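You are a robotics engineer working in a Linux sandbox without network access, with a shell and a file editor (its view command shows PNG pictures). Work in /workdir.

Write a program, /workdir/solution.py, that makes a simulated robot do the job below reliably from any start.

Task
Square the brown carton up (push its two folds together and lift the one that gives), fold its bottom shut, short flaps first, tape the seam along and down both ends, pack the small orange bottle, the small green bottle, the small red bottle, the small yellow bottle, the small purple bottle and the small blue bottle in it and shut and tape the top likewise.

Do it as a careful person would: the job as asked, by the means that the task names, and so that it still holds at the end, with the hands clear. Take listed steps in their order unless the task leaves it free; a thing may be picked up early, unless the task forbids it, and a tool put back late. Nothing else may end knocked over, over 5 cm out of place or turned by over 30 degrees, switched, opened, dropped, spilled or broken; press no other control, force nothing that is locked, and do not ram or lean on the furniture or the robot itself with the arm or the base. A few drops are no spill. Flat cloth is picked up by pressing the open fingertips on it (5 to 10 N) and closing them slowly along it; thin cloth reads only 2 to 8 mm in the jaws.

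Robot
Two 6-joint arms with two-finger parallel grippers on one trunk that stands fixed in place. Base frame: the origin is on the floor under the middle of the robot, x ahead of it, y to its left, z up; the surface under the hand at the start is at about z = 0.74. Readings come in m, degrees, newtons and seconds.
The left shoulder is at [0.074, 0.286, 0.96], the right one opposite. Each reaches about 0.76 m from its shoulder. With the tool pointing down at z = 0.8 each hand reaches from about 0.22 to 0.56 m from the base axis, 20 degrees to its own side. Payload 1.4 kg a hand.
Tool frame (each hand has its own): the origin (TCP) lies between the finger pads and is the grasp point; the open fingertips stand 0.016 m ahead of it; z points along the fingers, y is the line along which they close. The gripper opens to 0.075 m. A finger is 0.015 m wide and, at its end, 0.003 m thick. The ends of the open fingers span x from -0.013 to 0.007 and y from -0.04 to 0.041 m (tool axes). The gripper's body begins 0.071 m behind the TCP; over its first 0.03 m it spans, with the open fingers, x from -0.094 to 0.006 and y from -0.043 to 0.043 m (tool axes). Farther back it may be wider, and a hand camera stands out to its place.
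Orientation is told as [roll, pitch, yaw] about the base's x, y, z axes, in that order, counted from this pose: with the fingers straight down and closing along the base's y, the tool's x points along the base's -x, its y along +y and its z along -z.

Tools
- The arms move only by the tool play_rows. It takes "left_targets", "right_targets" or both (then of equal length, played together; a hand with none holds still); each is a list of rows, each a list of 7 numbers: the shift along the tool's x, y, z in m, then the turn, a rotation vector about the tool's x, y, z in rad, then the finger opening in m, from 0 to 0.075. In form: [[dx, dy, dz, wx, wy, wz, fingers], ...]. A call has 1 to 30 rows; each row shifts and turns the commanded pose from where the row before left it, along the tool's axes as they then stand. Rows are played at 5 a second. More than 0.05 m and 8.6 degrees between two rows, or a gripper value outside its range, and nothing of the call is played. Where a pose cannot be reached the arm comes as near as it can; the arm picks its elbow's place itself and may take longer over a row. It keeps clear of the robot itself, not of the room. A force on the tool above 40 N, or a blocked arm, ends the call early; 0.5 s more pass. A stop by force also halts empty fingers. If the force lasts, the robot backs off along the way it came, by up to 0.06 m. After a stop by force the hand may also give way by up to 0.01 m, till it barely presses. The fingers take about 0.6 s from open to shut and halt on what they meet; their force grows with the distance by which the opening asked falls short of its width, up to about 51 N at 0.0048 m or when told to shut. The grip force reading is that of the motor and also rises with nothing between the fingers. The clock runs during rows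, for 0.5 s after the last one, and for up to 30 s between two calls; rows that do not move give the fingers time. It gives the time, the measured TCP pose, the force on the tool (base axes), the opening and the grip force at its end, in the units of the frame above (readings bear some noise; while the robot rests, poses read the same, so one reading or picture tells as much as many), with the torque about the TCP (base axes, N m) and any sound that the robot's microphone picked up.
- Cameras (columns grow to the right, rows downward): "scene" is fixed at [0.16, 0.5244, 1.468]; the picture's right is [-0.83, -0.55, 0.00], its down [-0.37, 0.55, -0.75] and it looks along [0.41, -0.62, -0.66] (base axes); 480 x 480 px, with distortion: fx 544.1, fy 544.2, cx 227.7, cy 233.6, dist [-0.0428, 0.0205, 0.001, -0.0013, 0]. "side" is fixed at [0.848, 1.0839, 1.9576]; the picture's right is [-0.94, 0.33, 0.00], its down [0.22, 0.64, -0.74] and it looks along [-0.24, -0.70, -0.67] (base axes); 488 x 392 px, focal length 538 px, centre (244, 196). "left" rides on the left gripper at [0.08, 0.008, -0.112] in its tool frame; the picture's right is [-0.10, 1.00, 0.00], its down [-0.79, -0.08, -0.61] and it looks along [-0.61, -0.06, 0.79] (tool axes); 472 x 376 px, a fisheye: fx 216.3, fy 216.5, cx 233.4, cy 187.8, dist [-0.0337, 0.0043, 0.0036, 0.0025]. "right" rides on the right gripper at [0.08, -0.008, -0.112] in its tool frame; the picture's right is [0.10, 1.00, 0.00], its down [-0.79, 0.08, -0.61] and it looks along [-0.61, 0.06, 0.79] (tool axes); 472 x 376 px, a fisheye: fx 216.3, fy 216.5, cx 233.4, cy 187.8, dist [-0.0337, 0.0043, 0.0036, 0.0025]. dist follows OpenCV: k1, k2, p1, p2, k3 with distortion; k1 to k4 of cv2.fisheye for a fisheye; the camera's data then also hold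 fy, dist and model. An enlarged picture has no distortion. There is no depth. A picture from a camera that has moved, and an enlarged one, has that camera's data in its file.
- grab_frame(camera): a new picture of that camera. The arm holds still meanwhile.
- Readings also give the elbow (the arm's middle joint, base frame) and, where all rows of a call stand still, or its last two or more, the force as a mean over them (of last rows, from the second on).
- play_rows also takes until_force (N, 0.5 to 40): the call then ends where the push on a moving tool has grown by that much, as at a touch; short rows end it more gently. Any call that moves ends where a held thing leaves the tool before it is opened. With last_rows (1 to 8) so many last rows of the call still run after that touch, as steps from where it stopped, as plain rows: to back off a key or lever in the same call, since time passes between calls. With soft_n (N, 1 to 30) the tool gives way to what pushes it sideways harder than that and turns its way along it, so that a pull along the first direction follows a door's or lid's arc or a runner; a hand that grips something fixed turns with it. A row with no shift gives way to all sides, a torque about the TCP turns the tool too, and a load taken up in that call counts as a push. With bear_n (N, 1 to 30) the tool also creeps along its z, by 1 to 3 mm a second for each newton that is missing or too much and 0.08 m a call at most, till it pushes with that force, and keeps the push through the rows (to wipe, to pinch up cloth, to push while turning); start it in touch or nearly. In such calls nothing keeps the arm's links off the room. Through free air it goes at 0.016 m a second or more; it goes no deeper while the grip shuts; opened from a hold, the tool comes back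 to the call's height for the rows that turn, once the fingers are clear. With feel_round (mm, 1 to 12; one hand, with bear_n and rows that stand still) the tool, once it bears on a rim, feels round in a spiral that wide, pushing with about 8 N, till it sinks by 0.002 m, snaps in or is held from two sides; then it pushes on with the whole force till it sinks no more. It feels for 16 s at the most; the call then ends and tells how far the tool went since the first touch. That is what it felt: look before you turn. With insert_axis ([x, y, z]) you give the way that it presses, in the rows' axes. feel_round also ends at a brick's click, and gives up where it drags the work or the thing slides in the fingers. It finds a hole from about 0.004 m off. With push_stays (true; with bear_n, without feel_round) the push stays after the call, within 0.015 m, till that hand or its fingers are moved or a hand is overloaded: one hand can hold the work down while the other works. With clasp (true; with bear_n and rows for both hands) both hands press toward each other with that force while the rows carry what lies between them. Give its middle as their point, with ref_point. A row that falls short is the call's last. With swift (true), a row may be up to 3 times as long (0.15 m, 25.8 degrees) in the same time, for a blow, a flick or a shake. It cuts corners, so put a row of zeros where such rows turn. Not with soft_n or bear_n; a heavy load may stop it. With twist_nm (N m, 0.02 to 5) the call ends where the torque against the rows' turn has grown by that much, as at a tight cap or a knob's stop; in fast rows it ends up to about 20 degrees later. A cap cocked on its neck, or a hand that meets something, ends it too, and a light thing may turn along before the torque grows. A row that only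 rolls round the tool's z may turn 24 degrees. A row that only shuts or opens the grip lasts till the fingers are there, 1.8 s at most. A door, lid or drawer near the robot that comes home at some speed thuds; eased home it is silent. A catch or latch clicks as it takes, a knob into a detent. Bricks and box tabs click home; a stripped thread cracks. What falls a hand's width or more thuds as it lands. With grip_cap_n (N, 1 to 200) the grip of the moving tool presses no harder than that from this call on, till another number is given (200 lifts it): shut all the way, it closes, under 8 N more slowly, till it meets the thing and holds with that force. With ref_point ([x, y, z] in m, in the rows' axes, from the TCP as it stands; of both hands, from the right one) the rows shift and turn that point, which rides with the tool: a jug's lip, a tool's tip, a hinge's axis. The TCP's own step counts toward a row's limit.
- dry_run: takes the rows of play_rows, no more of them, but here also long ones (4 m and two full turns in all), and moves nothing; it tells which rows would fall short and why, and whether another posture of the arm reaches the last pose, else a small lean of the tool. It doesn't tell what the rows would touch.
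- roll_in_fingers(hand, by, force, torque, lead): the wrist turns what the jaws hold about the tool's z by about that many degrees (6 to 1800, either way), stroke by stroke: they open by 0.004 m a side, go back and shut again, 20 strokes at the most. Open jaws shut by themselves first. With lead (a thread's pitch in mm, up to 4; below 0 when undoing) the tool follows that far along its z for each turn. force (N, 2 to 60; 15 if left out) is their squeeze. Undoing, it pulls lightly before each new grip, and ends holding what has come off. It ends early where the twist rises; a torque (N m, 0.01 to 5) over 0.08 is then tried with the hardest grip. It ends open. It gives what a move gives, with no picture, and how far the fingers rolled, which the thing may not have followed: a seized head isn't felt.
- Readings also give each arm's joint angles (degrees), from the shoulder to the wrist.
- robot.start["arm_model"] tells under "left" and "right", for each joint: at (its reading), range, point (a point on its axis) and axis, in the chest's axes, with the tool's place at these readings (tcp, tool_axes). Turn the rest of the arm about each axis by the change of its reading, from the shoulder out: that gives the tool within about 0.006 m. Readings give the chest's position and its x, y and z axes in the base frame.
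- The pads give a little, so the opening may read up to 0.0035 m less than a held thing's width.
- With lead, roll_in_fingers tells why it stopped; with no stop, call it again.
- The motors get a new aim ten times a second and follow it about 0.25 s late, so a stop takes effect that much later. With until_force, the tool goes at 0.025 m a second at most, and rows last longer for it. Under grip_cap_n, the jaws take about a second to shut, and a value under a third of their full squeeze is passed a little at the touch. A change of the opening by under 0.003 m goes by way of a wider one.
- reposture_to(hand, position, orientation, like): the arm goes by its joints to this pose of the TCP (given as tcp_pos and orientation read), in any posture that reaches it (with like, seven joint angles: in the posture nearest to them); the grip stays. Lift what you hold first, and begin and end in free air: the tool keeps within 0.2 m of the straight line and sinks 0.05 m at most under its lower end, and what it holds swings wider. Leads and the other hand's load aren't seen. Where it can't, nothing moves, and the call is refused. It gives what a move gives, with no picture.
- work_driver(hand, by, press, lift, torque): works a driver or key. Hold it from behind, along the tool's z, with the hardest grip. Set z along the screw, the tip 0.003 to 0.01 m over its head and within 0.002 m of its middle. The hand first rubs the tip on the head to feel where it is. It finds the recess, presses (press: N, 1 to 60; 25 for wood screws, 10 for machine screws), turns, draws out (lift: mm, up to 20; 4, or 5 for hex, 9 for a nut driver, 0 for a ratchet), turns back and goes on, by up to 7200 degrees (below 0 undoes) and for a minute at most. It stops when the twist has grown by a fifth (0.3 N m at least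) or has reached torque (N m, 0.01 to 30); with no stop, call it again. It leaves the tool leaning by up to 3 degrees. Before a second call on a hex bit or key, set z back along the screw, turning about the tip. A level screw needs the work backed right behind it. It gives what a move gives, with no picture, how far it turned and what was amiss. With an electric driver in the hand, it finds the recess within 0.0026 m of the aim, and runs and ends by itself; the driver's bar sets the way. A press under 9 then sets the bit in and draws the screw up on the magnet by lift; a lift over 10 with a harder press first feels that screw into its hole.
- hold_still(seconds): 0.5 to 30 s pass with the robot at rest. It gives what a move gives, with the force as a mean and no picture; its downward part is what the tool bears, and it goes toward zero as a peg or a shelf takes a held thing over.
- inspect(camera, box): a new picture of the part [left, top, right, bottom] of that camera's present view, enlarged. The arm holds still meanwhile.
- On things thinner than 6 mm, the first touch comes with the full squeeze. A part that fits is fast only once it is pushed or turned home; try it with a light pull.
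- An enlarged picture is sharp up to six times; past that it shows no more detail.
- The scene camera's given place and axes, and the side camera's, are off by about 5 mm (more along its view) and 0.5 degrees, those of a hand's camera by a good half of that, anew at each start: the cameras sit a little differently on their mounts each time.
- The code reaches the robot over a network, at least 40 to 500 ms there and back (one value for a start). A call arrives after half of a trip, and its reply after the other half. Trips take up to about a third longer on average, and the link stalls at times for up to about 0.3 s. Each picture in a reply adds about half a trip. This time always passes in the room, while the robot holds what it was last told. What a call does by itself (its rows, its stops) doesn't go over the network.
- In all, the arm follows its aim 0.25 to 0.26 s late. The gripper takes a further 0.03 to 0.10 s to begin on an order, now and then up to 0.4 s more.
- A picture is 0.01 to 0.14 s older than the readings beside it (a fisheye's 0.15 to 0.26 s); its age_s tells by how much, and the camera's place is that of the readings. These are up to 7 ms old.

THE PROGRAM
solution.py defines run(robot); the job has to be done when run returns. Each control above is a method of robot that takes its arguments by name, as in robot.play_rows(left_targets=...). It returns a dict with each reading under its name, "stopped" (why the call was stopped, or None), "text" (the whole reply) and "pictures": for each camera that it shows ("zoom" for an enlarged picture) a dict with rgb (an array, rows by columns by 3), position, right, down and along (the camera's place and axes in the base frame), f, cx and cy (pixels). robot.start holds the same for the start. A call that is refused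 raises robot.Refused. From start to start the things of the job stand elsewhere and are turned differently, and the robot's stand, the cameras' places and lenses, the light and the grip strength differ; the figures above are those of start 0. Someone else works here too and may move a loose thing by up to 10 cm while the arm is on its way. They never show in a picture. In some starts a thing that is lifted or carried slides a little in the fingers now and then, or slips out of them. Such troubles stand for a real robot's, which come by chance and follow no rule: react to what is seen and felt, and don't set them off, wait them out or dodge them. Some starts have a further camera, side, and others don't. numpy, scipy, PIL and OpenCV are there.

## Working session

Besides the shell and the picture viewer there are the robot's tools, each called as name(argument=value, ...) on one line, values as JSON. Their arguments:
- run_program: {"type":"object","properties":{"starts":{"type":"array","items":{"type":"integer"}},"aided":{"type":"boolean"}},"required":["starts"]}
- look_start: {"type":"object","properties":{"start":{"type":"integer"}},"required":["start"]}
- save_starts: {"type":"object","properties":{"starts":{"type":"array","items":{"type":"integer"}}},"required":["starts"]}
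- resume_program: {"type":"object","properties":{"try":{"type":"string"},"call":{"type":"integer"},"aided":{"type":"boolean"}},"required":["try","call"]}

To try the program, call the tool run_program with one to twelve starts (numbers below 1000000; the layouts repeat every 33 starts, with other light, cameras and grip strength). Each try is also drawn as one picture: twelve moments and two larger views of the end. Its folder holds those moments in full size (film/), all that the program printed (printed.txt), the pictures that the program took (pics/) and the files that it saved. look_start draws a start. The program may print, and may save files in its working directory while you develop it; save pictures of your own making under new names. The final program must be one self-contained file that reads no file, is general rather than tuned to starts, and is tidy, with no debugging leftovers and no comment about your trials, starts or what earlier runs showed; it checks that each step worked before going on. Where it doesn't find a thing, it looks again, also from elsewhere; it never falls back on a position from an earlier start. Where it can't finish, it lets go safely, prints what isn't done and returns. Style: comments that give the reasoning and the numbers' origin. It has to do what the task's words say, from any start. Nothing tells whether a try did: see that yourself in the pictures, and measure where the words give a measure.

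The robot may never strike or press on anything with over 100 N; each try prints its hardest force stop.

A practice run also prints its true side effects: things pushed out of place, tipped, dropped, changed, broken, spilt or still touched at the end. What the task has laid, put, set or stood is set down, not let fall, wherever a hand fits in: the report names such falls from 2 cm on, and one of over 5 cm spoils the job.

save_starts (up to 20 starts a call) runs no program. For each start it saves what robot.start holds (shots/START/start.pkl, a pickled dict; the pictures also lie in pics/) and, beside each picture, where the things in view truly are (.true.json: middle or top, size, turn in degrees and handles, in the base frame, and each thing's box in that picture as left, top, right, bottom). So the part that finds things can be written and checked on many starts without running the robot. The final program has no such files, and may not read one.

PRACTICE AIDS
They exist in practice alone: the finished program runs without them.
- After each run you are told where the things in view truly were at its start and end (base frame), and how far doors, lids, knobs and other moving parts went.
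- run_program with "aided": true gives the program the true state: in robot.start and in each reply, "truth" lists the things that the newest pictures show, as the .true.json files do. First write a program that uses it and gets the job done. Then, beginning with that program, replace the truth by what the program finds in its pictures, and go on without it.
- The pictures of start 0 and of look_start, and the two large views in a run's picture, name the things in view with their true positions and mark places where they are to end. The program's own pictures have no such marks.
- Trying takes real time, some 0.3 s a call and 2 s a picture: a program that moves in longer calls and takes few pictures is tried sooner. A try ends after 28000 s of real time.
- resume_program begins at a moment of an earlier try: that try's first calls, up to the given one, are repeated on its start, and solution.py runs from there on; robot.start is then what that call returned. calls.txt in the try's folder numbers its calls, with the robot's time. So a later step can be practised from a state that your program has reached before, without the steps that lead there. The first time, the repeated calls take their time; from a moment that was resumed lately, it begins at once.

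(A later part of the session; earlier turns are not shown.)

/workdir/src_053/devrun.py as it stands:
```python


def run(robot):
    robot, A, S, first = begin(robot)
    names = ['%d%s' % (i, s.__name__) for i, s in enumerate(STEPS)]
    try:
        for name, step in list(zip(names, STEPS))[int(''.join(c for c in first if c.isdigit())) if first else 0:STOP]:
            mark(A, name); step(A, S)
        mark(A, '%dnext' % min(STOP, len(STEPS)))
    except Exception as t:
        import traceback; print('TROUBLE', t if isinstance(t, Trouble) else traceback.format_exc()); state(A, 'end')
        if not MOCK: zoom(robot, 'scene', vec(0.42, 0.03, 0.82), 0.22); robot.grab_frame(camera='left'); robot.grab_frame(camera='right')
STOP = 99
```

```bash
cd /workdir; cat src/job1.py
```

```text
def check(ok, otherwise):
    if not ok:
        raise Trouble(otherwise)


def reach(hand, p):
    return np.hypot(p[0] - 0.06, p[1] - 0.3 * SIDE[hand])


def aimed(hand, p, lean, turn=0.0):
    return at(p, reaching(hand, p, lean, turn))


def backed(T, by):
    return T @ pose(-by * Z)


# At rest the hands are out of the scene camera's sight, which always stands to the left, and the right one overlooks the bottles.
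REST = {"left": aimed("left", vec(0.16, 0.55, 0.98), 15), "right": aimed("right", vec(0.29, -0.38, 0.98), 12, 25)}


def rest(A, *hands):
    for hand in hands:
        A.travel(hand, REST[hand], OPEN)


def overlook(A, S, hand, y, lean=20):
    """Holds the hand's camera over the table. It looks 37 degrees ahead of the fingers, so only an upright hand sees the near edge."""
    T, free = at(vec(min(S.edge + 0.08, 0.4) + 0.002 * lean, y, 0.94), tool(lean, 0, 100 * (y - 0.3 * SIDE[hand]))), A.freedom(hand, OPEN)
    places = [shifted(T, d) for d in grid(0, SIDE[hand] * vec(0, 0.06, 0.12), (0, 0.04, 0.08))]
    A.travel(hand, max(places, key=lambda T: min(free(T).min(), 0.02)), OPEN)


def lookouts(A, S, hand, ys):
    """Yields the cameras to look with: the scene camera and the hand's, again and again from other places."""
    yield from (hand, "scene")
    for y, lean in zip(ys, (3, 30, 30, 3)):
        overlook(A, S, hand, y, lean)
        yield from (hand, "scene")


def flat(S):
    """Where the flat carton lies: on the table under the middle of its lower long wall, x toward the farther fold."""
    return S.rim @ inv(FLAT)


def lies_flat(S):
    return S.angles[0] < 45 and S.rim[2, 2] < 0.5


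def find_flat(A, S):
    for name in ("scene", "left"):
        if name in HANDS:
            overlook(A, S, name, 0.1)
        S.rim, S.angles = pose(TABLE * Z, rot(Z, -90)) @ FLAT, np.r_[2, np.zeros(8)]
        S.find(S.view(name))
        try:
            cam = S.look(name, angles=np.zeros(5))[name]
        except Trouble:
            continue
        # The outline is the same half a turn on. The dark slots between the upper flaps lie 0.11 m from one fold only.
        slots = [grid(x + np.linspace(-0.01, 0.01, 21), np.outer((-1, 1), np.linspace(0.07, 0.108, 8)).ravel(), 0.009) for x in (0.028, 0.082)]
        here, there = (sample(cam["light"], project(cam, apply(flat(S), P)).reshape(21, -1, 2)).mean(1) for P in slots)
        if np.median(there) - there.min() > np.median(here) - here.min():
            S.rim = turned(S.rim, apply(flat(S), WIDE * X), Z, 180)
        return
    raise Trouble("the carton is not to be seen")


def find_gun(A, S):
    for name in lookouts(A, S, "left", (0.3, 0.4, 0.15, 0.1)):
        S.gun = gun_in(S.view(name))
        if S.gun is not None:
            return
    raise Trouble("the tape gun is not to be seen")


def spot_bottles(S, name):
    """Notes the bottles that a new picture shows standing on the table. Away from its known place, a bottle's colour has to be plain."""
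    cam, others = S.view(name), gun_solids(S.gun) + S.solids()
    found = [(cap, size, shares) for cap, size, shares in bottles_in(cam) if S.edge - 0.01 < cap[0] < S.edge + 0.45 and
             (name == "scene" or np.linalg.norm(cap - cam["position"]) < 0.42) and room((cap[None] - 0.09 * Z, 0), others) > 0.008]
    score = np.zeros((len(found), len(HUES)))
    for i, (cap, size, shares) in enumerate(found):
        for k, colour in enumerate(HUES):
            if colour in S.bottles:
                way = np.linalg.norm(cap - S.bottles[colour])
                score[i, k] = 1 + shares[k] if way < 0.035 else shares[k] * (1 - 2 * abs(size - 1)) * (way < 0.13) - 0.5
            elif colour not in S.packed:
                score[i, k] = shares[k] * (1 - 2 * abs(size - 1))
    seen = {list(HUES)[k]: found[i][:2] for i, k in zip(*linear_sum_assignment(score.clip(0), maximize=True)) if score[i, k] > 0.1}
    S.bottles.update({colour: cap for colour, (cap, _) in seen.items()})
    spotted(S, name, cam, seen)  # DBG
    # The cap's size tells its distance from the hand about as well as the arm's reading does.
    return {colour: cam["position"] + (cap - cam["position"]) / np.sqrt(size) for colour, (cap, size) in seen.items()}


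def find_bottles(A, S):
    for name in lookouts(A, S, "right", (-0.33, -0.28, -0.1, -0.12)):
        spot_bottles(S, name)
        missing = [colour for colour in HUES if colour not in S.bottles and colour not in S.packed]
        if not missing:
            return
    raise Trouble("the %s bottle is not to be seen standing" % missing[0])


def survey(A, S):
    rest(A, *HANDS)
    S.edge = table_edge(S.view("scene"))
    find_flat(A, S)
    overlook(A, S, "left", 0.27)
    overlook(A, S, "right", -0.15)
    S.edge = table_edge(S.look(*CAMERAS, angles=np.zeros(5))["scene"]) if not MOCK else S.edge
    find_gun(A, S)
    print("   gun", (S.gun[:3, 3] - TRUTH["blue tape gun"]["centre"]).round(3), round(yaw_of(S.gun) - TRUTH["blue tape gun"]["yaw"])) if "blue tape gun" in TRUTH else 0  # DBG
    find_bottles(A, S)


def work_place(S):
    """The rim's level pose while the carton stands: well on the table, and where both wrists keep 15 degrees from their limits."""
    return pose(vec(np.interp(S.edge, (0.32, 0.4), (0.415, 0.475)), np.interp(S.edge, (0.32, 0.4), (0.02, -0.02)), 0), rot(Z, -155))


def pressing(hand, p):
    """A fingertip on p, as upright as the reach allows."""
    return aimed(hand, p, np.interp(reach(hand, p), (0.42, 0.62), (10, 35)))


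def drags(S):
    """The ways on which the flat carton's middle is dragged to lie before the robot, bottom flaps toward it, 50 degrees at a time."""
    start, beside = flat(S) @ pose(WIDE * X), S.gun[1, 3] - 0.085
    end, turn = vec(max(0.48, S.edge + 0.145), np.clip(beside - 0.14, -0.015, 0.075), TABLE), wrap(-88 - yaw_of(start))
    if abs(turn) < 10 and np.abs(end - start[:3, 3]).max() < 0.022:
        return []
    way, count = [], 1 + int(abs(turn) / 50)
    for s in np.linspace(0, 1, 12 * count + 1):
        M = pose(start[:3, 3] + s * (end - start[:3, 3]), rot(Z, yaw_of(start) + s * turn))
        # Its corners swing out as it turns, and have to pass the gun.
        over = apply(M, grid((-0.135, 0.135), (-0.118, 0.118), 0))[:, 1].max() - beside
        way.append(shifted(M, -np.clip(over, 0, 0.2 * min(s, 1 - s)) * Y))
    return [way[12 * k:12 * k + 13] for k in range(count)]


def dragging(hand, way):
    spot = way[len(way) // 2][1, :3] * SIDE[hand] * 0.085 + 0.01 * Z
    return [pressing(hand, apply(M, spot)) for M in way]


def lay_ready(A, S):
    for _ in range(6):
        if not drags(S):
            return
        for hand in HANDS:
            A.travel(hand, shifted(dragging(hand, drags(S)[0])[0], 0.05 * Z), 0)
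        S.look(*HANDS, angles=np.zeros(5))
        for way in drags(S)[:1]:
            poses = {hand: dragging(hand, way) for hand in HANDS}
            A.both(*(shifted(poses[hand][0], 0.02 * Z) for hand in HANDS), speed=0.08)
            A.both(*(poses[hand][0] for hand in HANDS), (-5 * Z, -5 * Z), speed=0.04)
            # The pads grip the card twice as well as the card grips the table, which holds back with half the push.
            A.play({hand: [(b, 0, 2.5 * unit(apply(b, TIP) - apply(a, TIP) + 1e-6) - 5 * Z) for a, b in zip(p, p[1:])] for hand, p in poses.items()})
            state(A, "dragged")  # DBG
            A.ease_off(*HANDS)
            A.both(*(shifted(A.goal[hand], 0.06 * Z) for hand in HANDS), speed=0.08)
            S.rim = way[-1] @ inv(way[0]) @ S.rim
            S.look(*CAMERAS, shift=2.5, turn=12, angles=np.zeros(5))
    raise Trouble("the flat carton does not come along")


# The point of the tool that goes to the middle of a bottle's cap: the fingertips then reach just past the cap.
CAP_GRIP = vec(0, 0, 0.009)


def cap_grip(A, cap, leans):
    """The roomiest grip on a cap, as upright and as straight from the shoulder as may be."""
    free = A.freedom("right", 0.06)
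    grips = [at(cap, reaching("right", cap, lean, turn), CAP_GRIP) for lean in leans for turn in (0, 20, -20, 45, -45)]
    return max(grips, key=lambda T: min(0.02, *((free(U) * vec(1, 1, 1, 0.3)).min() for U in (T, hover(T), shifted(T, 0.02 * Z)))))


def hover(T):
    return shifted(backed(T, 0.05), 0.015 * Z)


def take_bottle(A, S, colour, leans):
    """Grips a bottle by its cap and lifts it. Returns the tool's pose as seen from the bottle's foot."""
    for again in range(6):
        if colour not in S.bottles:
            find_bottles(A, S)
        guess = S.bottles.pop(colour)
        T = cap_grip(A, guess, leans)
        S.bottles[colour] = guess
        A.travel("right", backed(hover(T), 0.03 * (again % 2)), 0.07)
        cap = spot_bottles(S, "right").get(colour)
        if cap is None:
            del S.bottles[colour]
        elif np.linalg.norm(cap - guess) < 0.035:
            T = shifted(T, cap - guess)
            A.move("right", backed(T, 0.035), speed=0.08)
            A.settle("right")
            A.move("right", T, speed=0.05)
            A.settle("right", 0.003)
            hold = inv(pose(vec(*cap[:2], TABLE))) @ A.read("right")
            if 0.024 < A.fingers("right", 0) < 0.045 or MOCK:
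                state(A, "gripped " + colour, ["right"]); S.view("right")  # DBG
                # The closing fingers have drawn the bottle to their middle.
                hold = hold @ pose(inv(hold)[1, 3] * Y)
                S.taken["right"] = colour, S.bottles.pop(colour), T
                A.carry("right", np.c_[apply(inv(hold), grid(0, 0, (0.02, 0.045, 0.07))), np.full(3, 0.024)], weight=1.0, middle=apply(inv(hold), 0.045 * Z))
                A.move("right", shifted(T, 0.025 * Z), speed=0.06)
                return hold
            A.fingers("right", 0.065)
            A.move("right", hover(T))
    raise Trouble("the %s bottle could not be gripped" % colour)


def set_bottle(A, T, opening):
    A.move("right", T, push=-3.5 * Z, speed=0.03)
    state(A, "down", ["right"])  # DBG
    check(A.miss("right")[2] > -0.014, "the bottle does not go down")
    A.load["right"] = 0.0, NONE
    A.ease_off("right")
    A.fingers("right", opening)
    A.carry("right")


def stand_bottle(A, S, colour, cap, T):
    """Stands the held bottle on the table, where the tool's pose T puts its cap."""
    A.travel("right", shifted(T, 0.025 * Z))
    A.settle("right", 0.004)
    set_bottle(A, T, 0.065)
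    S.bottles[colour] = cap
    A.move("right", hover(A.goal["right"]), speed=0.08)
    check(colour in spot_bottles(S, "right"), "the %s bottle does not stand where it was put" % colour)


def busy(S):
    """Balls that cover what the carton and the right hand sweep below the height of the caps."""
    balls = [(apply(work_place(S), [vec(0, 0.05, TABLE)]), [0.158])]
    if lies_flat(S):
        ways = drags(S)
        last = ways[-1][-1] if ways else flat(S) @ pose(WIDE * X)
        sheet = grid(np.linspace(-0.135, 0.135, 8), np.linspace(-0.118, 0.118, 7), 0.05)
        grip = grid(np.linspace(0.05, 0.25, 6), np.linspace(-0.19, -0.07, 4), 0.05)
        balls += [(P, np.zeros(len(P))) for P in [apply(last, grip)] + [apply(M, sheet) for M in sum(ways, [last])]]
        balls += [body("right", T) for way in ways for T in dragging("right", way)[::3]]
    return [np.concatenate(part) for part in zip(*balls)]


def make_room(A, S):
    """Stands those bottles aside that are in the way, or too far off to be gripped from above."""
    swept = busy(S)

    def spare(cap):
        return min(room(swept, [bottle_solid(cap)]), 0.565 - reach("right", cap))

    for _ in range(9):
        amiss = [colour for colour, cap in S.bottles.items() if spare(cap) < 0.022]
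        if not amiss:
            return
        colour = min(amiss, key=lambda c: reach("right", S.bottles[c]))
        hold = take_bottle(A, S, colour, (20, 30, 40, 50, 60))
        origin = A.tip("right")
        free = A.freedom("right", 0.06)

        def holding(foot):
            return pose(foot, rot(Z, bearing("right", foot) - bearing("right", origin))) @ hold

        def merit(foot):
            least = min(spare(foot) - 0.015, 0.025, *(np.linalg.norm(level(cap - foot)) - 0.055 for cap in S.bottles.values()))
            return (min(least, (free(shifted(holding(foot), 0.025 * Z)) * vec(1, 1, 1, 0.5)).min()) if least > 0 else least - 1) - 0.02 * np.linalg.norm(foot - origin)

        foot = max(grid(S.edge + np.arange(0.05, 0.33, 0.015), np.arange(-0.42, -0.05, 0.015), TABLE), key=merit)
        print("   spot", colour, origin.round(3), foot.round(3), round(merit(foot), 3))  # DBG
        stand_bottle(A, S, colour, foot + (TALL - CAP_TALL / 2) * Z, holding(foot))
    raise Trouble("there is no room for the bottles")


def sweep_flap(A, S):
    """One stroke of the left fingertip, which takes the flap by its edge and over the top while the right one pins the carton."""
    def scoop(p):
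        return at(p, flat(S)[:3, :3] @ rot(X, 28) @ rot(Y, -15) @ DOWN)

    def places(up):
        angle = -S.angles[RIGHT]
        before = vec(0.125, -HIGH / 2 - FLAP * cosd(angle) - 0.016, max(FLAP * sind(angle) - 0.008, 0.003 + up))
        pin = at(vec(0.128, 0.026, 0.01 + up), rot(X, np.interp(flat(S)[0, 3], (0.46, 0.56), (8, 28))) @ rot(Y, 32) @ axes(-Z, x=-Y))
        return scoop(apply(flat(S), before)), flat(S) @ pin

    def stroke(angles, shares):
        # The push points 25 degrees inside the arc, which keeps the fingertip from going over the edge.
        pushes = [s * LONG_CREASE / FLAP / cosd(25) * (cosd(a) * away + sind(a) * Z) for a, s in zip(np.minimum(1.5 * angles, 65 - angles), shares)]
        A.play({"left": [(scoop(hinge + FLAP * (sind(a) * Z - cosd(a) * away) + slide * min(a / 20, 1) * Z), 0, f) for a, f in zip(angles, pushes)],
                "right": [(A.goal["right"], 0, -13 * Z - 0.6 * level(f)) for f in pushes]})
        state(A, "arc")  # DBG

    for hand, T in zip(HANDS, places(0.04)):
        A.travel(hand, T, 0)
    S.look(*HANDS, angles=(0, 0, 0, S.angles[RIGHT] / 8, 0))
    angle, away = max(-S.angles[RIGHT], 0), flat(S)[:3, 1]
    A.both(*places(0.02), speed=0.06)
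    for hand in HANDS:
        A.settle(hand, 0.003)
    if angle < 18:
        # That flap overhangs the short one under it by 4 mm, so a fingertip that stands on the table catches it alone.
        A.both(*places(0), (-2 * Z, -6 * Z), speed=0.04)
        state(A, "planted")  # DBG
        # A leaning finger jams when it is pushed along the table, so the carton is brought to the finger.
        A.move("right", shifted(A.goal["right"], -0.03 * away), push=-4 * Z - 3 * away, speed=0.03)
        A.both(scoop(A.tip("left")), shifted(A.goal["right"], -A.miss("right")), (4 * away, -13 * Z - away), speed=0.03)
        state(A, "in")  # DBG
        # The edge first slides down the finger's smooth side to its rubber tip.
        hinge, slide, angle = A.tip("left") + FLAP * away, 0.008, 0
    else:
        A.both(*places(0), (NONE, -13 * Z), speed=0.04)
        hinge, slide = apply(flat(S), vec(0.125, -HIGH / 2, -0.008)), 0
    S.angles[RIGHT] = -30
    for angles in np.linspace(angle, 118, 60).reshape(3, -1):
        stroke(angles, np.clip(0.5 + (angles - angle) / 8, 0, 1))
    A.robot.hold_still(seconds=6)
    stroke(np.linspace(110, 55, 8), np.linspace(0.8, 0, 8))
    A.move("left", shifted(A.goal["left"], 0.025 * Z - 0.04 * away), speed=0.08)
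    A.ease_off("right")
    A.move("right", shifted(A.goal["right"], 0.07 * Z), speed=0.08)
    S.rim, S.angles[RIGHT] = shifted(S.rim, ((hinge - S.rim[:3, 3]) @ away + 0.004) * away), -55
    S.look(*HANDS, angles=(0, 0, 0, 18, 0))


def raise_flap(A, S):
    """Bends the upper long bottom flap up, to have a handle on the flat carton. Below 50 degrees no hand can grip it."""
    for _ in range(5):
        if S.angles[RIGHT] < -50:
            return
        sweep_flap(A, S)
    raise Trouble("the flap does not come up")


def flap_grip(angle):
    """The right hand's grip on the raised flap of the flat carton, seen from the middle of that flap's crease."""
    return pose(0.047 * X, rot(X, angle)) @ at(vec(0, CARD / 2, 0.028), rot(Y, 38) @ axes(-Z, x=X))


def crease(square, side):
    """The middle of a long flap's crease, seen from the rim."""
    return pose(side * WIDE * vec(cosd(square), sind(square), 0))


def pinch(A, S, hand, grip, opening, **doubt):
    """Goes along the fingers to a flap and grips it. grip() gives the tool's pose from what is known of the carton."""
    for _ in range(4):
        guess = grip()
        A.travel(hand, backed(guess, 0.02 + opening), opening)
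        S.look("scene", hand, **doubt)
        if gap(grip(), guess)[0] < 0.03:
            A.move(hand, backed(grip(), 0.04), speed=0.08)
            A.settle(hand, 0.003)
            A.move(hand, grip(), speed=0.06)
            A.settle(hand, 0.003)
            if 0.001 < A.fingers(hand, 0) < 0.005 or MOCK:
                state(A, "pinched", [hand])  # DBG
                return
            A.fingers(hand, opening)
            A.move(hand, backed(grip(), 0.05), speed=0.08)
    raise Trouble("the %s hand has missed the flap" % hand)


def pinch_raised(A, S):
    pinch(A, S, "right", lambda: S.rim @ crease(S.angles[0], 1) @ flap_grip(S.angles[RIGHT]), 0.04, angles=(S.angles[0] / 15, 0, 0, 8, 0))


def pinch_other(A, S):
    """Between the short flaps a strip of the other long flap, 0.05 m wide, stands free even while the carton is flat."""
    grip = at(vec(0.047, -CARD / 2, 0.033), rot(Y, 36) @ axes(-Z, x=X))
    pinch(A, S, "left", lambda: S.rim @ crease(S.angles[0], -1) @ grip, 0.04, angles=(1, 0, 0, 5, 0), lift=0.8)


def stand_up(A, S):
    """Stands the flat carton up by its raised flap, bottom end up, and takes the opposite flap with the left hand."""
    rest(A, "left")
    pinch_raised(A, S)
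    start, lying, W, poses = flat(S) @ pose(WIDE * X), (S.rim, S.angles), work_place(S), [A.goal["right"]]
    for s in np.linspace(0, 1, 12):
        middle = start[:3, 3] + s * (W[:3, 3] + vec(0.025, 0.045, 0) - start[:3, 3])
        middle[2] = TABLE + 0.015 + (HIGH / 2 + FLAP) * sind(90 * s)
        S.rim = pose(middle, rot(Z, yaw_of(start) + s * wrap(-160 - yaw_of(start))) @ rot(X, 90 - 90 * s)) @ pose(HIGH / 2 * Z)
        poses.append(S.rim @ inv(lying[0]) @ poses[0])
    S.rim = shifted(S.rim, -0.01 * Z)
    try:
        A.move("right", poses, speed=0.1, spin=25)
        A.move("right", shifted(poses[-1], -0.01 * Z), speed=0.04)
        A.settle("right")
        state(A, "stood", ["right"])  # DBG
        pinch_other(A, S)
        check(A.width("right") > 0.001, "the flap has slipped from the right hand")
    except Trouble:
        # A flat carton does not stand by itself, so it is laid down again.
        A.fingers("left", 0.04)
        rest(A, "left")
        if A.width("right") > 0.001:
            A.move("right", poses[np.argmin([gap(T, A.goal["right"])[1] for T in poses])::-1], speed=0.08, spin=25)
        S.rim, S.angles = lying
        raise


def open_walls(A, S):
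    """Draws the long walls apart by the gripped flaps. Held 45 degrees past square for 20 s, the folds spring back to square."""
    rim, end, (first, raised) = S.rim, shifted(work_place(S), (TABLE + HIGH + FLAP + 0.005) * Z), S.angles[[0, RIGHT]]
    grips = {hand: inv(rim @ crease(first, -SIDE[hand])) @ A.goal[hand] for hand in HANDS}

    def draw(squares, rims, force):
        S.rim, S.angles[0] = end, min(0.7 * squares.max(), 90)
        A.play({hand: [(K @ crease(a, -SIDE[hand]) @ grips[hand], 0, -SIDE[hand] * force * min(1, a / 15) * K[:3, :3] @ vec(-sind(a), cosd(a), 0))
                       for a, K in zip(squares, rims)] for hand in HANDS})
        state(A, "drawn")  # DBG

    for shares in np.linspace(0.015, 1, 36).reshape(3, -1):
        draw(np.interp(shares, (0, 1), (first, 135)), [blend(rim, end, min(1.5 * s, 1)) for s in shares], 5)
    A.robot.hold_still(seconds=20)
    draw(np.linspace(130, 90, 10), [end] * 10, 0)
    A.both(*(shifted(A.goal[hand], -0.005 * Z) for hand in HANDS), (-Z, -Z), speed=0.03)
    A.fingers("left", 0.04)
    A.move("left", backed(A.goal["left"], 0.06))
    S.look("scene", "left")
    A.travel("left", shifted(A.goal["left"], 0.15 * Y))
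    # The raised flap is bent back 15 degrees past straight.
    hinge, T = S.rim @ crease(S.angles[0], 1), A.goal["right"]
    A.move("right", [turned(T, hinge[:3, 3], hinge[:3, 0], a) for a in np.linspace(0, 15 - raised, 10)], push=-3 * Z)
    state(A, "straight", ["right"])  # DBG
    S.angles[RIGHT] = -5
    A.move("right", turned(T, hinge[:3, 3], hinge[:3, 0], -raised))
    A.fingers("right", 0.05)
    A.move("right", backed(A.goal["right"], 0.06))


def square_up(A, S):
    if lies_flat(S):
        make_room(A, S)
        lay_ready(A, S)
        raise_flap(A, S)
        mark(A, "1raised")  # DBG
        stand_up(A, S)
    else:
        pinch_raised(A, S)
        pinch_other(A, S)
    open_walls(A, S)
    S.look("scene", "right")
    state(A, "square", [])  # DBG
    check(abs(S.angles[0] - 90) < 10, "the carton has not stayed square")
```

```bash
cd /workdir; cat src/see.py; cat src/dbg.py src/devrun.py
```

```text
# The carton: half the inner length and width, the walls' height, the flaps' depth and the card's thickness.
LONG, WIDE, HIGH, FLAP, CARD = 0.08, 0.055, 0.125, 0.055, 0.0035
# The moments (N m) at which a flap's crease yields, from the push that folds it. Let go, a flap springs back by nearly half.
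SHORT_CREASE, LONG_CREASE = 0.19, 0.27
# The upper flaps of the standing carton, by their place in Sight.angles, and the way that each one's wall faces.
NEAR, FAR, RIGHT, LEFT = 1, 2, 3, 4
OUT = {NEAR: X, FAR: -X, RIGHT: Y, LEFT: -Y}


def panels(square=90.0, upper=(0, 0, 0, 0), lower=(0, 0, 0, 0)):
    """The carton's 12 panels as (pose, half sizes), seen from the middle of its upper rim.

    x runs along the seam. square is the angle between the walls; the flaps go in the order +x, -x, +y, -y.
    """
    across, out = vec(cosd(square), sind(square), 0), []
    for k, (middle, along) in enumerate(((LONG * X, across), (-LONG * X, -across), (WIDE * across, -X), (-WIDE * across, X))):
        half, drop = (WIDE, CARD) if k < 2 else (LONG, 0.0)
        wall = pose(middle - HIGH / 2 * Z, axes(Z, x=along))
        out.append((wall @ pose(-CARD / 2 * Y), vec(half, CARD / 2, HIGH / 2 - drop)))
        for s, fold in ((1, upper[k]), (-1, lower[k])):
            hinge = wall @ pose(s * (HIGH / 2 - drop) * Z, rot(X, -s * fold))
            out.append((hinge @ pose(vec(0, -CARD / 2, s * FLAP / 2)), vec(half - CARD, CARD / 2, FLAP / 2)))
    return out


def placed(T, solids):
    return [(T @ S, half) for S, half in solids]


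def ramp(a, low, high):
    return np.clip((a - low) / (high - low), 0, 1)


def sample(image, q):
    q = (q - 0.5).astype(np.float32)
    return cv2.remap(image, q[..., 0], q[..., 1], cv2.INTER_LINEAR)


def grid(xs, ys, zs):
    return np.stack(np.meshgrid(xs, ys, zs, indexing="ij"), -1).reshape(-1, 3)


def ring(radius, z=0.0, n=12):
    return np.array([(radius * cosd(a), radius * sind(a), z) for a in np.arange(n) * 360 / n])


def tinted(cam, hue, spread, least):
    """How surely each pixel has this hue, with at least so much colour."""
    return ramp(np.abs(wrap(cam["hue"] - hue)), spread + 8, spread) * ramp(cam["colour"], 0.6 * least, 1.4 * least)


def sorted_out(cam):
    """Adds to a picture what its pixels show. Colours are log ratios to the grey table, which undoes cast and exposure."""
    r, g, b = np.log(cv2.GaussianBlur(cam["rgb"].astype(np.float32), (0, 0), 0.7) + 3).transpose(2, 0, 1)
    values = np.dstack([r - g, g - b, g])
    table = sample(values, project(cam, grid(np.arange(0.3, 0.62, 0.01), np.arange(-0.45, 0.45, 0.01), TABLE))[None])[0]
    grey = [v[(np.hypot(v[:, 0], v[:, 1] - 0.08) < 0.18) & (v[:, 2] > np.log(70))] for v in (table, values[::5, ::5].reshape(-1, 3))]
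    red, yellow, light = (values - np.median(grey[len(grey[0]) < 100], axis=0)).transpose(2, 0, 1)
    cam = dict(cam, light=light, hue=atan2d(yellow, red), colour=np.hypot(red, yellow))
    dark = cv2.morphologyEx(np.uint8((light < -0.7) & (red + yellow < 0.2)), cv2.MORPH_OPEN, np.ones((5, 5)))
    return dict(cam, card=tinted(cam, 55, 12, 0.2) * ramp(light, -1.8, -1.5), tape=tinted(cam, 55, 12, 0.55), blue=tinted(cam, -140, 25, 0.3),
                clear=np.float32(1 - cv2.dilate(dark, np.ones((5, 5)), borderValue=1)))


def on_level(cam, pixel, z):
    """The point at height z that a pixel shows, or None if it is far off the table."""
    P = grid(np.arange(0, 1, 0.03), np.arange(-0.9, 0.9, 0.03), z)
    p = P[np.linalg.norm(project(cam, P) - pixel, axis=1).argmin()]
    for _ in range(3):
        q = project(cam, [p, p + 0.001 * X, p + 0.001 * Y])
        p = p + np.r_[0.001 * np.linalg.lstsq((q[1:] - q[0]).T, pixel - q[0], rcond=None)[0], 0].clip(-0.03, 0.03)
    return p if np.linalg.norm(project(cam, p) - pixel) < 1 else None


def match(cam, marks, low, high):
    """The level pose, with (x, y, yaw) between low and high, in which the marks (image, points, weight) score best."""
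    chance = np.random.default_rng(0)
    tried = chance.uniform(low, high, (12000, 3))
    for spread in (0.015, 0.01, 0.007, 0.004, 0.002, 0.001, 0.0):
        x, y, c, s = tried[:, :1], tried[:, 1:2], cosd(tried[:, 2:]), sind(tried[:, 2:])
        shares = [sample(cam[image], project(cam, np.stack([x + c * P[:, 0] - s * P[:, 1], y + s * P[:, 0] + c * P[:, 1], 0 * x + P[:, 2]], -1))).mean(1)
                  for image, P, _ in marks]
        score = np.array([weight for *_, weight in marks]) @ shares
        tried = np.repeat(tried[np.argsort(-score)[:150]], 12, axis=0)
        tried += chance.normal(size=tried.shape) * vec(1, 1, 800) * spread * (np.arange(len(tried)) % 12 > 0)[:, None]
    return pose(vec(*tried[0, :2], 0), rot(Z, tried[0, 2])), score.max()


def table_edge(cam):
    """The x of the table's near edge: the farthest line across the picture at which the plain grey ends."""
    xs, ys = np.arange(0.16, 0.47, 0.002), np.arange(-0.45, 0.55, 0.005)
    q = project(cam, grid(xs, ys, TABLE)).reshape(len(xs), len(ys), 2)
    light, colour, clear = (cv2.blur(sample(cam[k], q), (5, 1)) for k in ("light", "colour", "clear"))
    grey = (colour[8:] < 0.1) & (np.abs(light[8:]) < 0.4) & (np.minimum(clear[8:], clear[:-8]) > 0.9) & (colour[:-8] < 0.25)
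    step = ramp(np.abs(light[6:-2] - light[2:-6]) + np.abs(colour[6:-2] - colour[2:-6]), 0.04, 0.1)
    score = (step * grey).sum(1) / (grey.sum(1) + 15)
    return xs[4:-4][score > 0.75 * score.max()][-1] - 0.003


# The bottles: their height and radius, their black caps' height and radius, and the hues of what they hold.
TALL, ROUND, CAP_TALL, CAP_ROUND = 0.107, 0.021, 0.015, 0.016
HUES = {"orange": 55, "green": 125, "red": 5, "yellow": 89, "purple": -75, "blue": -120}


def bottles_in(cam):
    """The upright bottles in a picture, as (cap's middle, how much nearer its size makes it seem, share of each hue)."""
    dark = cv2.morphologyEx(np.uint8((cam["light"] < -1.0) & (cam["colour"] < 0.35)), cv2.MORPH_OPEN, np.ones((3, 3)))
    count, _, sizes, middles = cv2.connectedComponentsWithStats(cv2.morphologyEx(dark, cv2.MORPH_CLOSE, np.ones((3, 3))))
    shades, found = [tinted(cam, hue, 14, 0.3) + 0.5 * tinted(cam, hue, 28, 0.3) for hue in HUES.values()], []
    for area, middle in zip(sizes[1:, 4], middles[1:] + 0.5):
        p = on_level(cam, middle, TABLE + TALL - CAP_TALL / 2) if area > 30 else None
        if p is None:
            continue
        outline = project(cam, p + np.vstack([ring(CAP_ROUND, s * CAP_TALL / 2, 24) for s in (-1, 1)]))
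        size = np.sqrt(area / cv2.contourArea(cv2.convexHull(np.float32(outline))))
        below = project(cam, p + grid((-0.01, 0, 0.01), (-0.01, 0, 0.01), np.linspace(-0.07, -0.025, 6)))[None]
        shares = np.array([sample(shade, below).mean() for shade in shades])
        inside, around = (np.median(sample(cam["light"], (middle + k * (outline - middle))[None])) for k in (0.5, 1.5))
        if 0.78 < size < 1.18 and shares.max() > 0.25 and around > inside + 0.45:
            found.append((p, size, shares))
    return found


# The tape gun as it lies on its side, seen from its middle: x runs from the handle to the roller, z up.
GUN_HEIGHT, ROLL, ROLLER = 0.029, vec(0.037, 0.009, 0), vec(0.142, -0.051, 0)


def gun_in(cam):
    """The gun's pose in a picture, by its blue hub in the brown roll and its blue handle; None if it does not show."""
    along = np.linspace(-0.151, -0.028, 8)
    marks = [("blue", ROLL + np.vstack([ring(0.033, 0.025), ring(0.015, 0.025, 6)]), 0.2),
             ("tape", ROLL + np.vstack([ring(0.043, 0.025), ring(0.051, 0.025), ring(0.051, 0.01)]), 0.45),
             ("blue", grid(along, (-0.026, -0.01), (-0.012, 0.012)), 0.45), ("blue", grid(along, (-0.04, 0.004), 0), -0.3)]
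    marks = [(image, P + (TABLE + GUN_HEIGHT) * Z, weight) for image, P, weight in marks]
    G, score = match(cam, [(image, P - ROLL, weight) for image, P, weight in marks], (0.22, 0.05, -60), (0.8, 0.6, 120))
    return G @ pose((TABLE + GUN_HEIGHT) * Z - ROLL) if score > 0.6 else None


def first_hit(eye, P, solids):
    """For the rays from eye through P: how far they go, and which solid they meet."""
    rays = (P - eye) / np.linalg.norm(P - eye, axis=1, keepdims=True)
    depth = np.full((len(solids), len(P)), 9.0)
    for d, (T, half) in zip(depth, solids):
        ends = (np.array([-half, half])[:, None] - apply(inv(T), eye)) / (rays @ T[:3, :3] + 1e-12)
        near, far = ends.min(0).max(1), ends.max(0).min(1)
        d[(near < far) & (near > 0)] = near[(near < far) & (near > 0)]
    return depth.min(0), depth.argmin(0)


# Points along the edges of a panel's two faces, in shares of its half sizes, and the edges' directions.
EDGES = np.array([(s, face, end, 1, 0, 0) for s in np.linspace(-0.9, 0.9, 10) for face in (-1, 1) for end in (-1, 1)] +
                 [(end, face, s, 0, 0, 1) for s in np.linspace(-0.85, 0.85, 7) for face in (-1, 1) for end in (-1, 1)])


def edge_points(solids):
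    return np.vstack([apply(T, EDGES[:, :3] * half) for T, half in solids])


def edge_offsets(cam, solids, reach):
    """Looks for the solids' edges in a picture: which points show, their normals, how far off they lie, how surely."""
    P, eye = edge_points(solids), cam["position"]
    far = np.linalg.norm(P - eye, axis=1)
    aside = np.cross(P - eye, np.vstack([EDGES[:, 3:] @ T[:3, :3].T for T, _ in solids]))
    aside *= (1.5 * far / cam["f"] / (np.linalg.norm(aside, axis=1) + 1e-9))[:, None]
    (da, a), (db, b) = first_hit(eye, P - aside, solids), first_hit(eye, P + aside, solids)
    facing = np.array([T[:3, 1] for T, _ in solids])
    outline = (db > 8) * 1.0 - (da > 8)
    inner = (np.maximum(da, db) < 8) & (a != b) & ((np.abs(da - db) > 0.03) | (np.abs((facing[a] * facing[b]).sum(1)) < 0.8))
    shown = np.flatnonzero(((outline != 0) | inner & (reach < 3)) & (first_hit(eye, P, solids)[0] > far - 0.001))
    q, outline = project(cam, P[shown]), outline[shown, None]
    normal = project(cam, (P + aside)[shown]) - q
    normal /= np.linalg.norm(normal, axis=1, keepdims=True) + 1e-9
    steps = np.arange(-2.5 * reach, 2.5 * reach + 0.1, 0.5)

    def across(image, shift):
        return sample(cam[image], q[:, None] + (steps[:, None] + shift) * normal[:, None])

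    edge = np.where(outline, ramp(outline * (across("card", -1.2) - across("card", 1.2)), 0.2, 0.8),
                    0.5 * ramp(np.abs(across("light", -1) - across("light", 1)), 0.08, 0.4))
    edge = edge ** 2 * across("clear", 0) * np.exp(-0.5 * (steps / reach) ** 2)
    total = edge.sum(1)
    seen = (outline[:, 0] != 0) & (across("clear", 0).min(1) > 0.5)
    return shown, normal, edge @ steps / (total + 1e-9), total / (total + 0.7), seen


# The outline of an open finger as its camera sees it, in the tool's axes: up the back edge, round the tip, down the outer side.
FINGER = np.array([(-39.5, 37.5, -34.6), (-23, 37.5, -8.6), (-8, 37.5, 13.1), (5, 37.5, 15.4), (5, 40.2, 16.6), (5, 44, -5.6),
                   (5, 52.2, -27.6), (5, 62.5, -51.6)]) / 1000


def mount_error(cam, T):
    """How far a hand's camera is from its given place, in the axes of the tool T, by where it sees its own open fingers."""
    P, ahead = (np.array([a + (s + more) * (b - a) for line in (FINGER, FINGER[::-1] * (1, -1, 1)) for a, b in zip(line, line[1:])
                          for s in (0.2, 0.5, 0.8)]) for more in (0, 0.01))
    normal = (project(cam, apply(T, ahead)) - project(cam, apply(T, P)))[:, ::-1] * (1, -1)
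    normal /= np.linalg.norm(normal, axis=1, keepdims=True)
    best = NONE
    for step, pixels in ((0.002, 2.5), (0.0007, 1.5), (0.00025, 1)):
        tried = best + step * grid(*np.outer((1, 1, 2), np.arange(-5, 6))) @ np.array([cam[k] for k in ("right", "down", "along")])
        q = project(cam, apply(T, P) - tried[:, None])
        best = tried[np.tanh(2 * (sample(cam["light"], q + pixels * normal) - sample(cam["light"], q - pixels * normal))).mean(1).argmax()]
    return best @ T[:3, :3]


CAMERAS = ("scene",) + HANDS


def nudged(T, e):
    """T, shifted by e[:3] (cm) and turned about its own origin by e[3:] (degrees)."""
    return pose(T[:3, 3] + e[:3] / 100, Rotation.from_rotvec(np.radians(e[3:6])).as_matrix() @ T[:3, :3])


def bottle_solid(cap):
    return pose(vec(*cap[:2], TABLE + TALL / 2)), vec(ROUND, ROUND, TALL / 2)


def gun_solids(G):
    return placed(G, [(pose(vec(0.065, 0, 0)), vec(0.09, 0.063, GUN_HEIGHT)), (pose(vec(-0.09, -0.018, 0)), vec(0.064, 0.011, 0.016))])


# The rim of the flat carton's bottom end, seen from the middle of the wall that it lies on. Its layers gape by 2 degrees.
FLAT = pose(vec(WIDE, -HIGH / 2, 0.0055), rot(X, 90))


class Sight:
    """Keeps track of the things on the table, and of how far the three cameras are from where they are said to be."""

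    def __init__(self, arms):
        self.arms, arms.things = arms, self.things
        self.edge, self.gun, self.gun_home, self.bottles, self.packed, self.taken = None, None, None, {}, [], {}
        self.rim, self.angles, self.maybe = None, np.zeros(9), []
        self.scene_off, self.mounts = np.zeros(6), {hand: [NONE] for hand in HANDS}
        self.doubt = np.diag(np.r_[np.full(6, 0.6), np.full(12, 1.5)] ** 2)

    def solids(self, change=np.zeros(15)):
        a = self.angles + change[6:]
        return placed(nudged(self.rim, change), panels(a[0], a[1:5], a[5:]))

    def things(self):
        """All that stands in an arm's way. The instruction card leans back from 0.4 m behind the table's edge."""
        card = [] if self.edge is None else [(pose(vec(self.edge + 0.45, 0, TABLE + 0.11), rot(Y, 20)), vec(0.01, 0.22, 0.125))]
        return (card + [bottle_solid(p) for p in self.bottles.values()] + ([] if self.gun is None else gun_solids(self.gun)) +
                ([] if self.rim is None else self.solids()))

    def corrected(self, name, cam, change=np.zeros(6)):
        if name in HANDS:
            q = ik(name, self.arms.read(name))
            M = fk(name, q + change) @ inv(fk(name, q - self.arms.off[name]))
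        else:
            M = nudged(pose(cam["position"]), self.scene_off + change) @ pose(-np.asarray(cam["position"]))
        return dict(cam, position=apply(M, cam["position"]), **{k: M[:3, :3] @ cam[k] for k in ("right", "down", "along")})

    def picture(self, name):
        """A new picture, in which what the arms hide is marked as not clear."""
        cam = sorted_out(self.arms.robot.grab_frame(camera=name)["pictures"][name])
        if name in HANDS:
            T, errors = self.arms.reading(name), self.mounts[name]
            if len(errors) < 7 and self.arms.width(name) > OPEN - 0.0006:
                errors += [mount_error(cam, T)] * 2
            cam["position"] = cam["position"] + T[:3, :3] @ np.median(errors, axis=0)
        for hand in set(HANDS) - {name}:
            for p, r in zip(*body(hand, self.arms.read(hand))):
                depth = (p - cam["position"]) @ cam["along"]
                if r > 0.035 and depth > 0.08:
                    cv2.circle(cam["clear"], project(cam, p).clip(-9999, 9999).astype(int), int(0.036 * cam["f"] / np.linalg.norm(p - cam["position"])), 0, -1)
        return cam

    def view(self, name):
        return self.corrected(name, self.picture(name))

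    def seat(self):
        low = min(T[2, 3] - np.abs(T[2, :3]) @ half for T, half in self.solids())
        self.rim = shifted(self.rim, (TABLE - low) * Z)

    def find(self, cam):
        """Moves the carton, in its present shape, to where it best covers the card in a picture."""
        P = edge_points(self.solids())[::7]
        middle = (P.min(0) + P.max(0)) / 2
        marks = [("card", middle * Z + size * (P - middle), weight) for size, weight in ((0.93, 1), (1.2, -0.5))]
        self.rim = match(cam, marks, (self.edge, -0.3, -90), (self.edge + 0.38, 0.4, 90))[0] @ shifted(self.rim, -level(middle))

    def fit(self, views, prior):
        """Fits the carton's edges and the cameras' errors to pictures: the share of its outline found, the changes, their weights."""
        x = np.zeros(33)
        for reach in (14, 10, 7, 5, 3.5, 2.5, 1.8, 1.3):
            solids = self.solids(x[:15])
            P = edge_points(solids)
            moved = [edge_points(self.solids(x[:15] + 0.05 * k)) for k in np.eye(15)]
            H, g, counts = prior.copy(), -prior @ x, []
            for name, view in views.items():
                own = slice(15 + 6 * CAMERAS.index(name), 21 + 6 * CAMERAS.index(name))
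                cam = self.corrected(name, view, x[own])
                i, normal, offset, weight, seen = edge_offsets(cam, solids, reach)
                q, J = project(cam, P[i]), np.zeros((33, len(i)))
                J[:15] = [((project(cam, M[i]) - q) * normal).sum(1) / 0.05 for M in moved]
                J[own] = [((project(self.corrected(name, view, x[own] + 0.05 * k), P[i]) - q) * normal).sum(1) / 0.05 for k in np.eye(6)]
                counts.append(((weight[seen] > 0.4).sum(), seen.sum() + 5))
                weight = weight / (1 + reach) ** 2
                H, g = H + J * weight @ J.T, g + J * weight @ offset
            x = x + np.linalg.solve(H, g)
        found, expected = np.transpose(counts)
        return (found.sum() / expected.sum() + max(found / expected)) / 2, x, H, self.rim, self.angles

    def look(self, *names, shift=1.5, turn=6.0, angles=(4, 4, 4, 4, 4), lift=0.0):
        """Fits the carton to new pictures. The numbers say how far it may be from the last estimate (cm, degrees)."""
        if not lift:
            self.seat()
        if MOCK and self.rim is not None and (self.gun is not None or self.bottles or self.packed): self.arms.robot.n += len(names); return {}  # DBG
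        views = {n: self.picture(n) for n in names}
        prior = np.diag(np.r_[shift, shift, lift, 5 * lift, 5 * lift, turn, angles, np.zeros(22)] ** 2 + 1e-6)
        # An arm's error changes with its posture and with the play in its joints.
        drift = np.r_[np.zeros(6), np.tile(vec(0.3, 0.3, 0.3, 0.8, 0.8, 0.8), 2)] * np.repeat([n in names for n in CAMERAS], 6)
        prior[15:, 15:] = self.doubt + np.diag(drift ** 2)
        prior, guesses, best = np.linalg.inv(prior), [(self.rim, self.angles)] + self.maybe, (-1,)
        # If little of its outline is where it should be, the carton is searched for all over the table.
        for name in (None, *names):
            for self.rim, self.angles in guesses if best[0] < 0.6 else ():
                if name:
                    self.find(self.corrected(name, views[name]))
                other = self.fit(views, prior)
                if best[0] > 0: print("   refind", name, round(best[0], 2), round(other[0], 2))  # DBG
                best = other if other[0] > best[0] + (0.1 if name else 0.03) else best
        share, x, H, self.rim, self.angles = best
        if share < 0.3:
            report(self, views, share)  # DBG
            raise Trouble("the carton is not to be seen as it should be")
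        self.rim, self.angles, self.maybe = nudged(self.rim, x), self.angles + x[6:15], []
        self.scene_off, self.doubt = self.scene_off + x[15:21], np.linalg.inv(H)[15:, 15:]
        for h, change in zip(HANDS, x[21:].reshape(2, 6)):
            self.arms.correct(h, self.arms.off[h] + change)
        report(self, views, share)  # DBG
        return {name: self.corrected(name, view) for name, view in views.items()}


# ---- practice helpers ----
import pickle, time
np.set_printoptions(precision=4, suppress=True, linewidth=200)
TRUTH = {}
def truth(r):
    for t in r.get('truth', []): TRUTH.pop(t['name'], None); TRUTH[t['name']] = t
    return {t['name']: t for t in r.get('truth', [])}
def zoom(robot, cam, P, half=0.15):
    c = robot.start['pictures'].get(cam) if cam in ('scene', 'side') else None
    if c is None:
        c = CAMS.get(cam) if cam in ('scene', 'side') else None
    if c is None:
        c = CAMS[cam] = robot.grab_frame(camera=cam)['pictures'][cam]
    q = project(c, P); h = c['f'] * half / np.linalg.norm(np.asarray(P) - c['position'])
    H, W = c['rgb'].shape[:2]
    q = np.clip(q, h, [W - h, H - h])
    r = robot.inspect(camera=cam, box=[int(max(q[0] - h, 0)), int(max(q[1] - h, 0)), int(min(q[0] + h, W)), int(min(q[1] + h, H))])
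    return r
CAMS = {}
def state(A, tag='', hands=HANDS, r=None):
    t = TRUTH
    s = '%s #%d' % (tag, A.robot.n)
    for h in hands:
        e = -A.miss(h) * 1000
        w = np.degrees(rotvec(A.read(h)[:3, :3] @ A.goal[h][:3, :3].T))
        s += ' | %s e(%.0f %.0f %.0f; %.0f %.0f %.0f) F(%.1f %.1f %.1f) w%.1f' % (h[0], *e, *w, *A.force(h), A.width(h) * 1000)
    c = truth(A.last).get('brown carton')
    if c: s += ' | C %s y%.0f t%.0f' % (c['centre'], c.get('yaw', 999), c.get('tilt', 999))
    for n, v in sorted(truth(A.last).items()):
        if 'wall' in n and ' W' not in s: s += ' W%.0f' % (180 - v['now'] if 'back' in n else v['now'])
        if 'flap' in n and abs(v['now']) > 2: s += ' %s%.0f' % (''.join(w[0] for w in n.split()[2:]).replace('bf', 'B').replace('tf', 'T'), v['now'])
    g = t.get('blue tape gun')
    if g and abs(g['centre'][2] - 0.769) > 0.001: s += ' | G %s y%.0f t%.0f' % (g['centre'], g['yaw'], g['tilt'])
    for l in A.last['text'].split('\n'):
        if not l.startswith(('left_', 'right_', 'chest', 'time_s', 'stop', 'left hand out', 'right hand out')) and 'joints allow' not in l: s += '\n      > ' + l
    print(s)
import os
RUNNO = int(os.path.basename(os.getcwd()).split('_')[0]) if '/runs/' in os.getcwd() else 0
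STARTNO = int(os.getcwd().split('start')[-1].split('_')[0]) if RUNNO else 0
VAR = STARTNO // 33 % 4
class Logged:
    def __init__(s, robot):
        s.r = robot; s.start = robot.start; s.Refused = robot.Refused; s.f = open('log.pkl', 'wb'); s.A = s.S = None; s.n = 0; s.stage = None
    def __getattr__(s, name):
        def call(**k):
            r = getattr(s.r, name)(**k); s.n += 1
            truth(r)
            pickle.dump(dict(name=name, args=k, n=s.n, wall=time.time(), stage=s.stage, reply={a: b for a, b in r.items() if a != 'pictures'}, arms=s.A and {k: v for k, v in vars(s.A).items() if k not in ('robot', 'last', 'things')}, truth=TRUTH, sight=s.S and {k: v for k, v in vars(s.S).items() if k not in ('arms', 'views')}), s.f); s.f.flush()
            return r
        return call
def begin(robot):
    import json, glob
    for f in glob.glob('/workdir/shots/%d/pics/*.true.json' % (STARTNO % 33)): truth({'truth': json.load(open(f))['things']})
    robot = Logged(robot); truth(robot.start); robot.A = Arms(robot); robot.S = Sight(robot.A); first = None
    if robot.start['time_s'] > 0:
        for p in sorted(glob.glob('/workdir/runs/*_start%d/marks.pkl' % STARTNO)):
            for l in pickle.load(open(p, 'rb')):
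                if abs(l['time'] - robot.start['time_s']) < 2.5 and np.abs(np.subtract(l['pos'], robot.start['left_tcp_pos'] + robot.start['right_tcp_pos'])).max() < 0.004:
                    vars(robot.A).update(l['arms']); TRUTH.update(l['truth']); vars(robot.S).update(l['sight']); robot.n = l['n']; first = l['stage']
        assert first, 'no mark'
    return robot, robot.A, robot.S, first
MARKS = []
def mark(A, stage):
    import copy
    r = A.robot; A.last = r.hold_still(seconds=0.5)
    MARKS.append(copy.deepcopy(dict(n=r.n, stage=stage, time=A.last['time_s'], pos=list(A.last['left_tcp_pos']) + list(A.last['right_tcp_pos']), truth=TRUTH,
        arms={k: v for k, v in vars(A).items() if k not in ('robot', 'last', 'things')}, sight={k: v for k, v in vars(r.S).items() if k != 'arms'})))
    pickle.dump(MARKS, open('marks.pkl', 'wb')); print('== %s @%d t=%.0f' % (stage, r.n, A.last['time_s']))
def spotted(S, name, cam, seen):
    print('  spot#%d %s' % (S.arms.robot.n, name), *['%s(%.0f %.0f; %.2f)' % (c[0], *(p - TRUTH['small %s bottle' % c]['centre'])[:2] * 1000, s) for c, (p, s) in seen.items() if 'small %s bottle' % c in TRUTH])
import sys, builtins
_out = open('out.txt', 'w') if RUNNO else sys.stdout
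def print(*a, **k): builtins.print(*a, **k, file=_out, flush=True)
MOCK = False

def skew(): return ([90] + [180 - v['now'] if 'back' in n else v['now'] for n, v in TRUTH.items() if 'wall' in n])[-1]
def rim():
    c = TRUTH['brown carton']; R = rot(Z, c['yaw']); w = skew()
    return pose(c['centre'] + R @ vec(0.055 * cosd(w), 0.0018 + 0.055 * sind(w), 0.0625), R)
def report(S, cams, good):
    W = S.solids(); c = TRUTH.get('brown carton', dict(centre=NONE, yaw=0)); T = min((W[6][0], W[9][0]), key=lambda T: np.linalg.norm(T[:3, 3] - c['centre']))
    print('  look#%d %s q%s K(%.3f %.3f %.3f; %.0f) %s err(%.0f %.0f %.0f; %.0f)' % (S.arms.robot.n, ''.join(n[0] for n in cams), np.round(good, 2), *S.rim[:3, 3], atan2d(S.rim[1, 0], S.rim[0, 0]), ' '.join('%.0f' % a for a in S.angles), *(T[:3, 3] - c['centre']) * 1000, wrap(2 * (atan2d(T[1, 0], T[0, 0]) - c['yaw'])) / 2),
          *[S.arms.off[n].round(1) for n in cams if n in HANDS])
    s = np.linspace(-1, 1, 9); o = np.ones(9); P = np.vstack([np.c_[s, -o, o], np.c_[o, -o, -s], np.c_[-s, -o, -o], np.c_[-o, -o, s]])
    for n, cam in cams.items():
        cam = S.corrected(n, cam); im = cam['rgb'][:, :, ::-1].copy()
        for T, h in W: cv2.polylines(im, [((project(cam, apply(T, P * h)) - .5) * 16).astype(np.int32)], True, (0, 255, 0), 1, cv2.LINE_AA, 4)
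        cv2.imwrite('L%03d_%s.png' % (S.arms.robot.n, n), cv2.addWeighted(im, 0.45, cam['rgb'][:, :, ::-1].copy(), 0.55, 0))
def viewpoint(A, hand, P, normal, n=1500):
    rng = np.random.default_rng(1); free = A.freedom(hand, 0.075); best = (-9, ik(hand, A.goal[hand]))
    for i in range(n):
        q = np.clip(best[1] + rng.normal(size=6) * rng.choice([5, 15, 40]), *LIMITS.T); T = fk(hand, q); d = apply(T, vec(0.08, 0, -0.112)) - P
        v = -unit(d) @ T[:3, :3]
        s = min(unit(d) @ normal, 0.75) + 3 * min(v @ vec(-0.2, 0, 0.98) - 0.85, 0) - 2 * abs(np.linalg.norm(d) - 0.2)
        if s > best[0] and free(T).min() > 0.03: best = s, q
    return fk(hand, best[1])
def folded(S, flap, end):
    if MOCK: return
    which = 'top' if S.packed else 'bottom'
    a = sorted(v['now'] for n, v in TRUTH.items() if which + ' flap' in n and (('left' in n or 'right' in n) == (flap < 3)))
    if 'truth' in S.arms.last and a[flap % 2] < end - 22: raise Trouble('TRUE flap %d at %s' % (flap, a))
def stowed(S):
    print('   packed', *['%s(%.0f %.0f %.0f; t%.0f)' % (n.split()[1][0], *apply(inv(S.rim), v['centre']) * 1000, v.get('tilt', 0)) for n, v in TRUTH.items() if 'bottle' in n and np.abs(apply(inv(S.rim), v['centre'])[:2]).max() < 0.08])
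def troubled(A):
    state(A, 'end')
    if not MOCK: zoom(A.robot, 'scene', vec(0.42, 0.03, 0.82), 0.22); A.robot.grab_frame(camera='left'); A.robot.grab_frame(camera='right')


def run(robot):
    robot, A, S, first = begin(robot)
    names = ['%d%s' % (i, s.__name__) for i, (_, s) in enumerate(STEPS)]
    try:
        for name, (_, step) in list(zip(names, STEPS))[int(''.join(c for c in first if c.isdigit())) if first else 0:STOP]:
            mark(A, name)
            if not achieved(step, A, S): print('GAVE UP'); return
        mark(A, '%dnext' % min(STOP, len(STEPS)))
    except Exception as t:
        import traceback; print('CRASH', traceback.format_exc()); troubled(A)
STOP = 99
```

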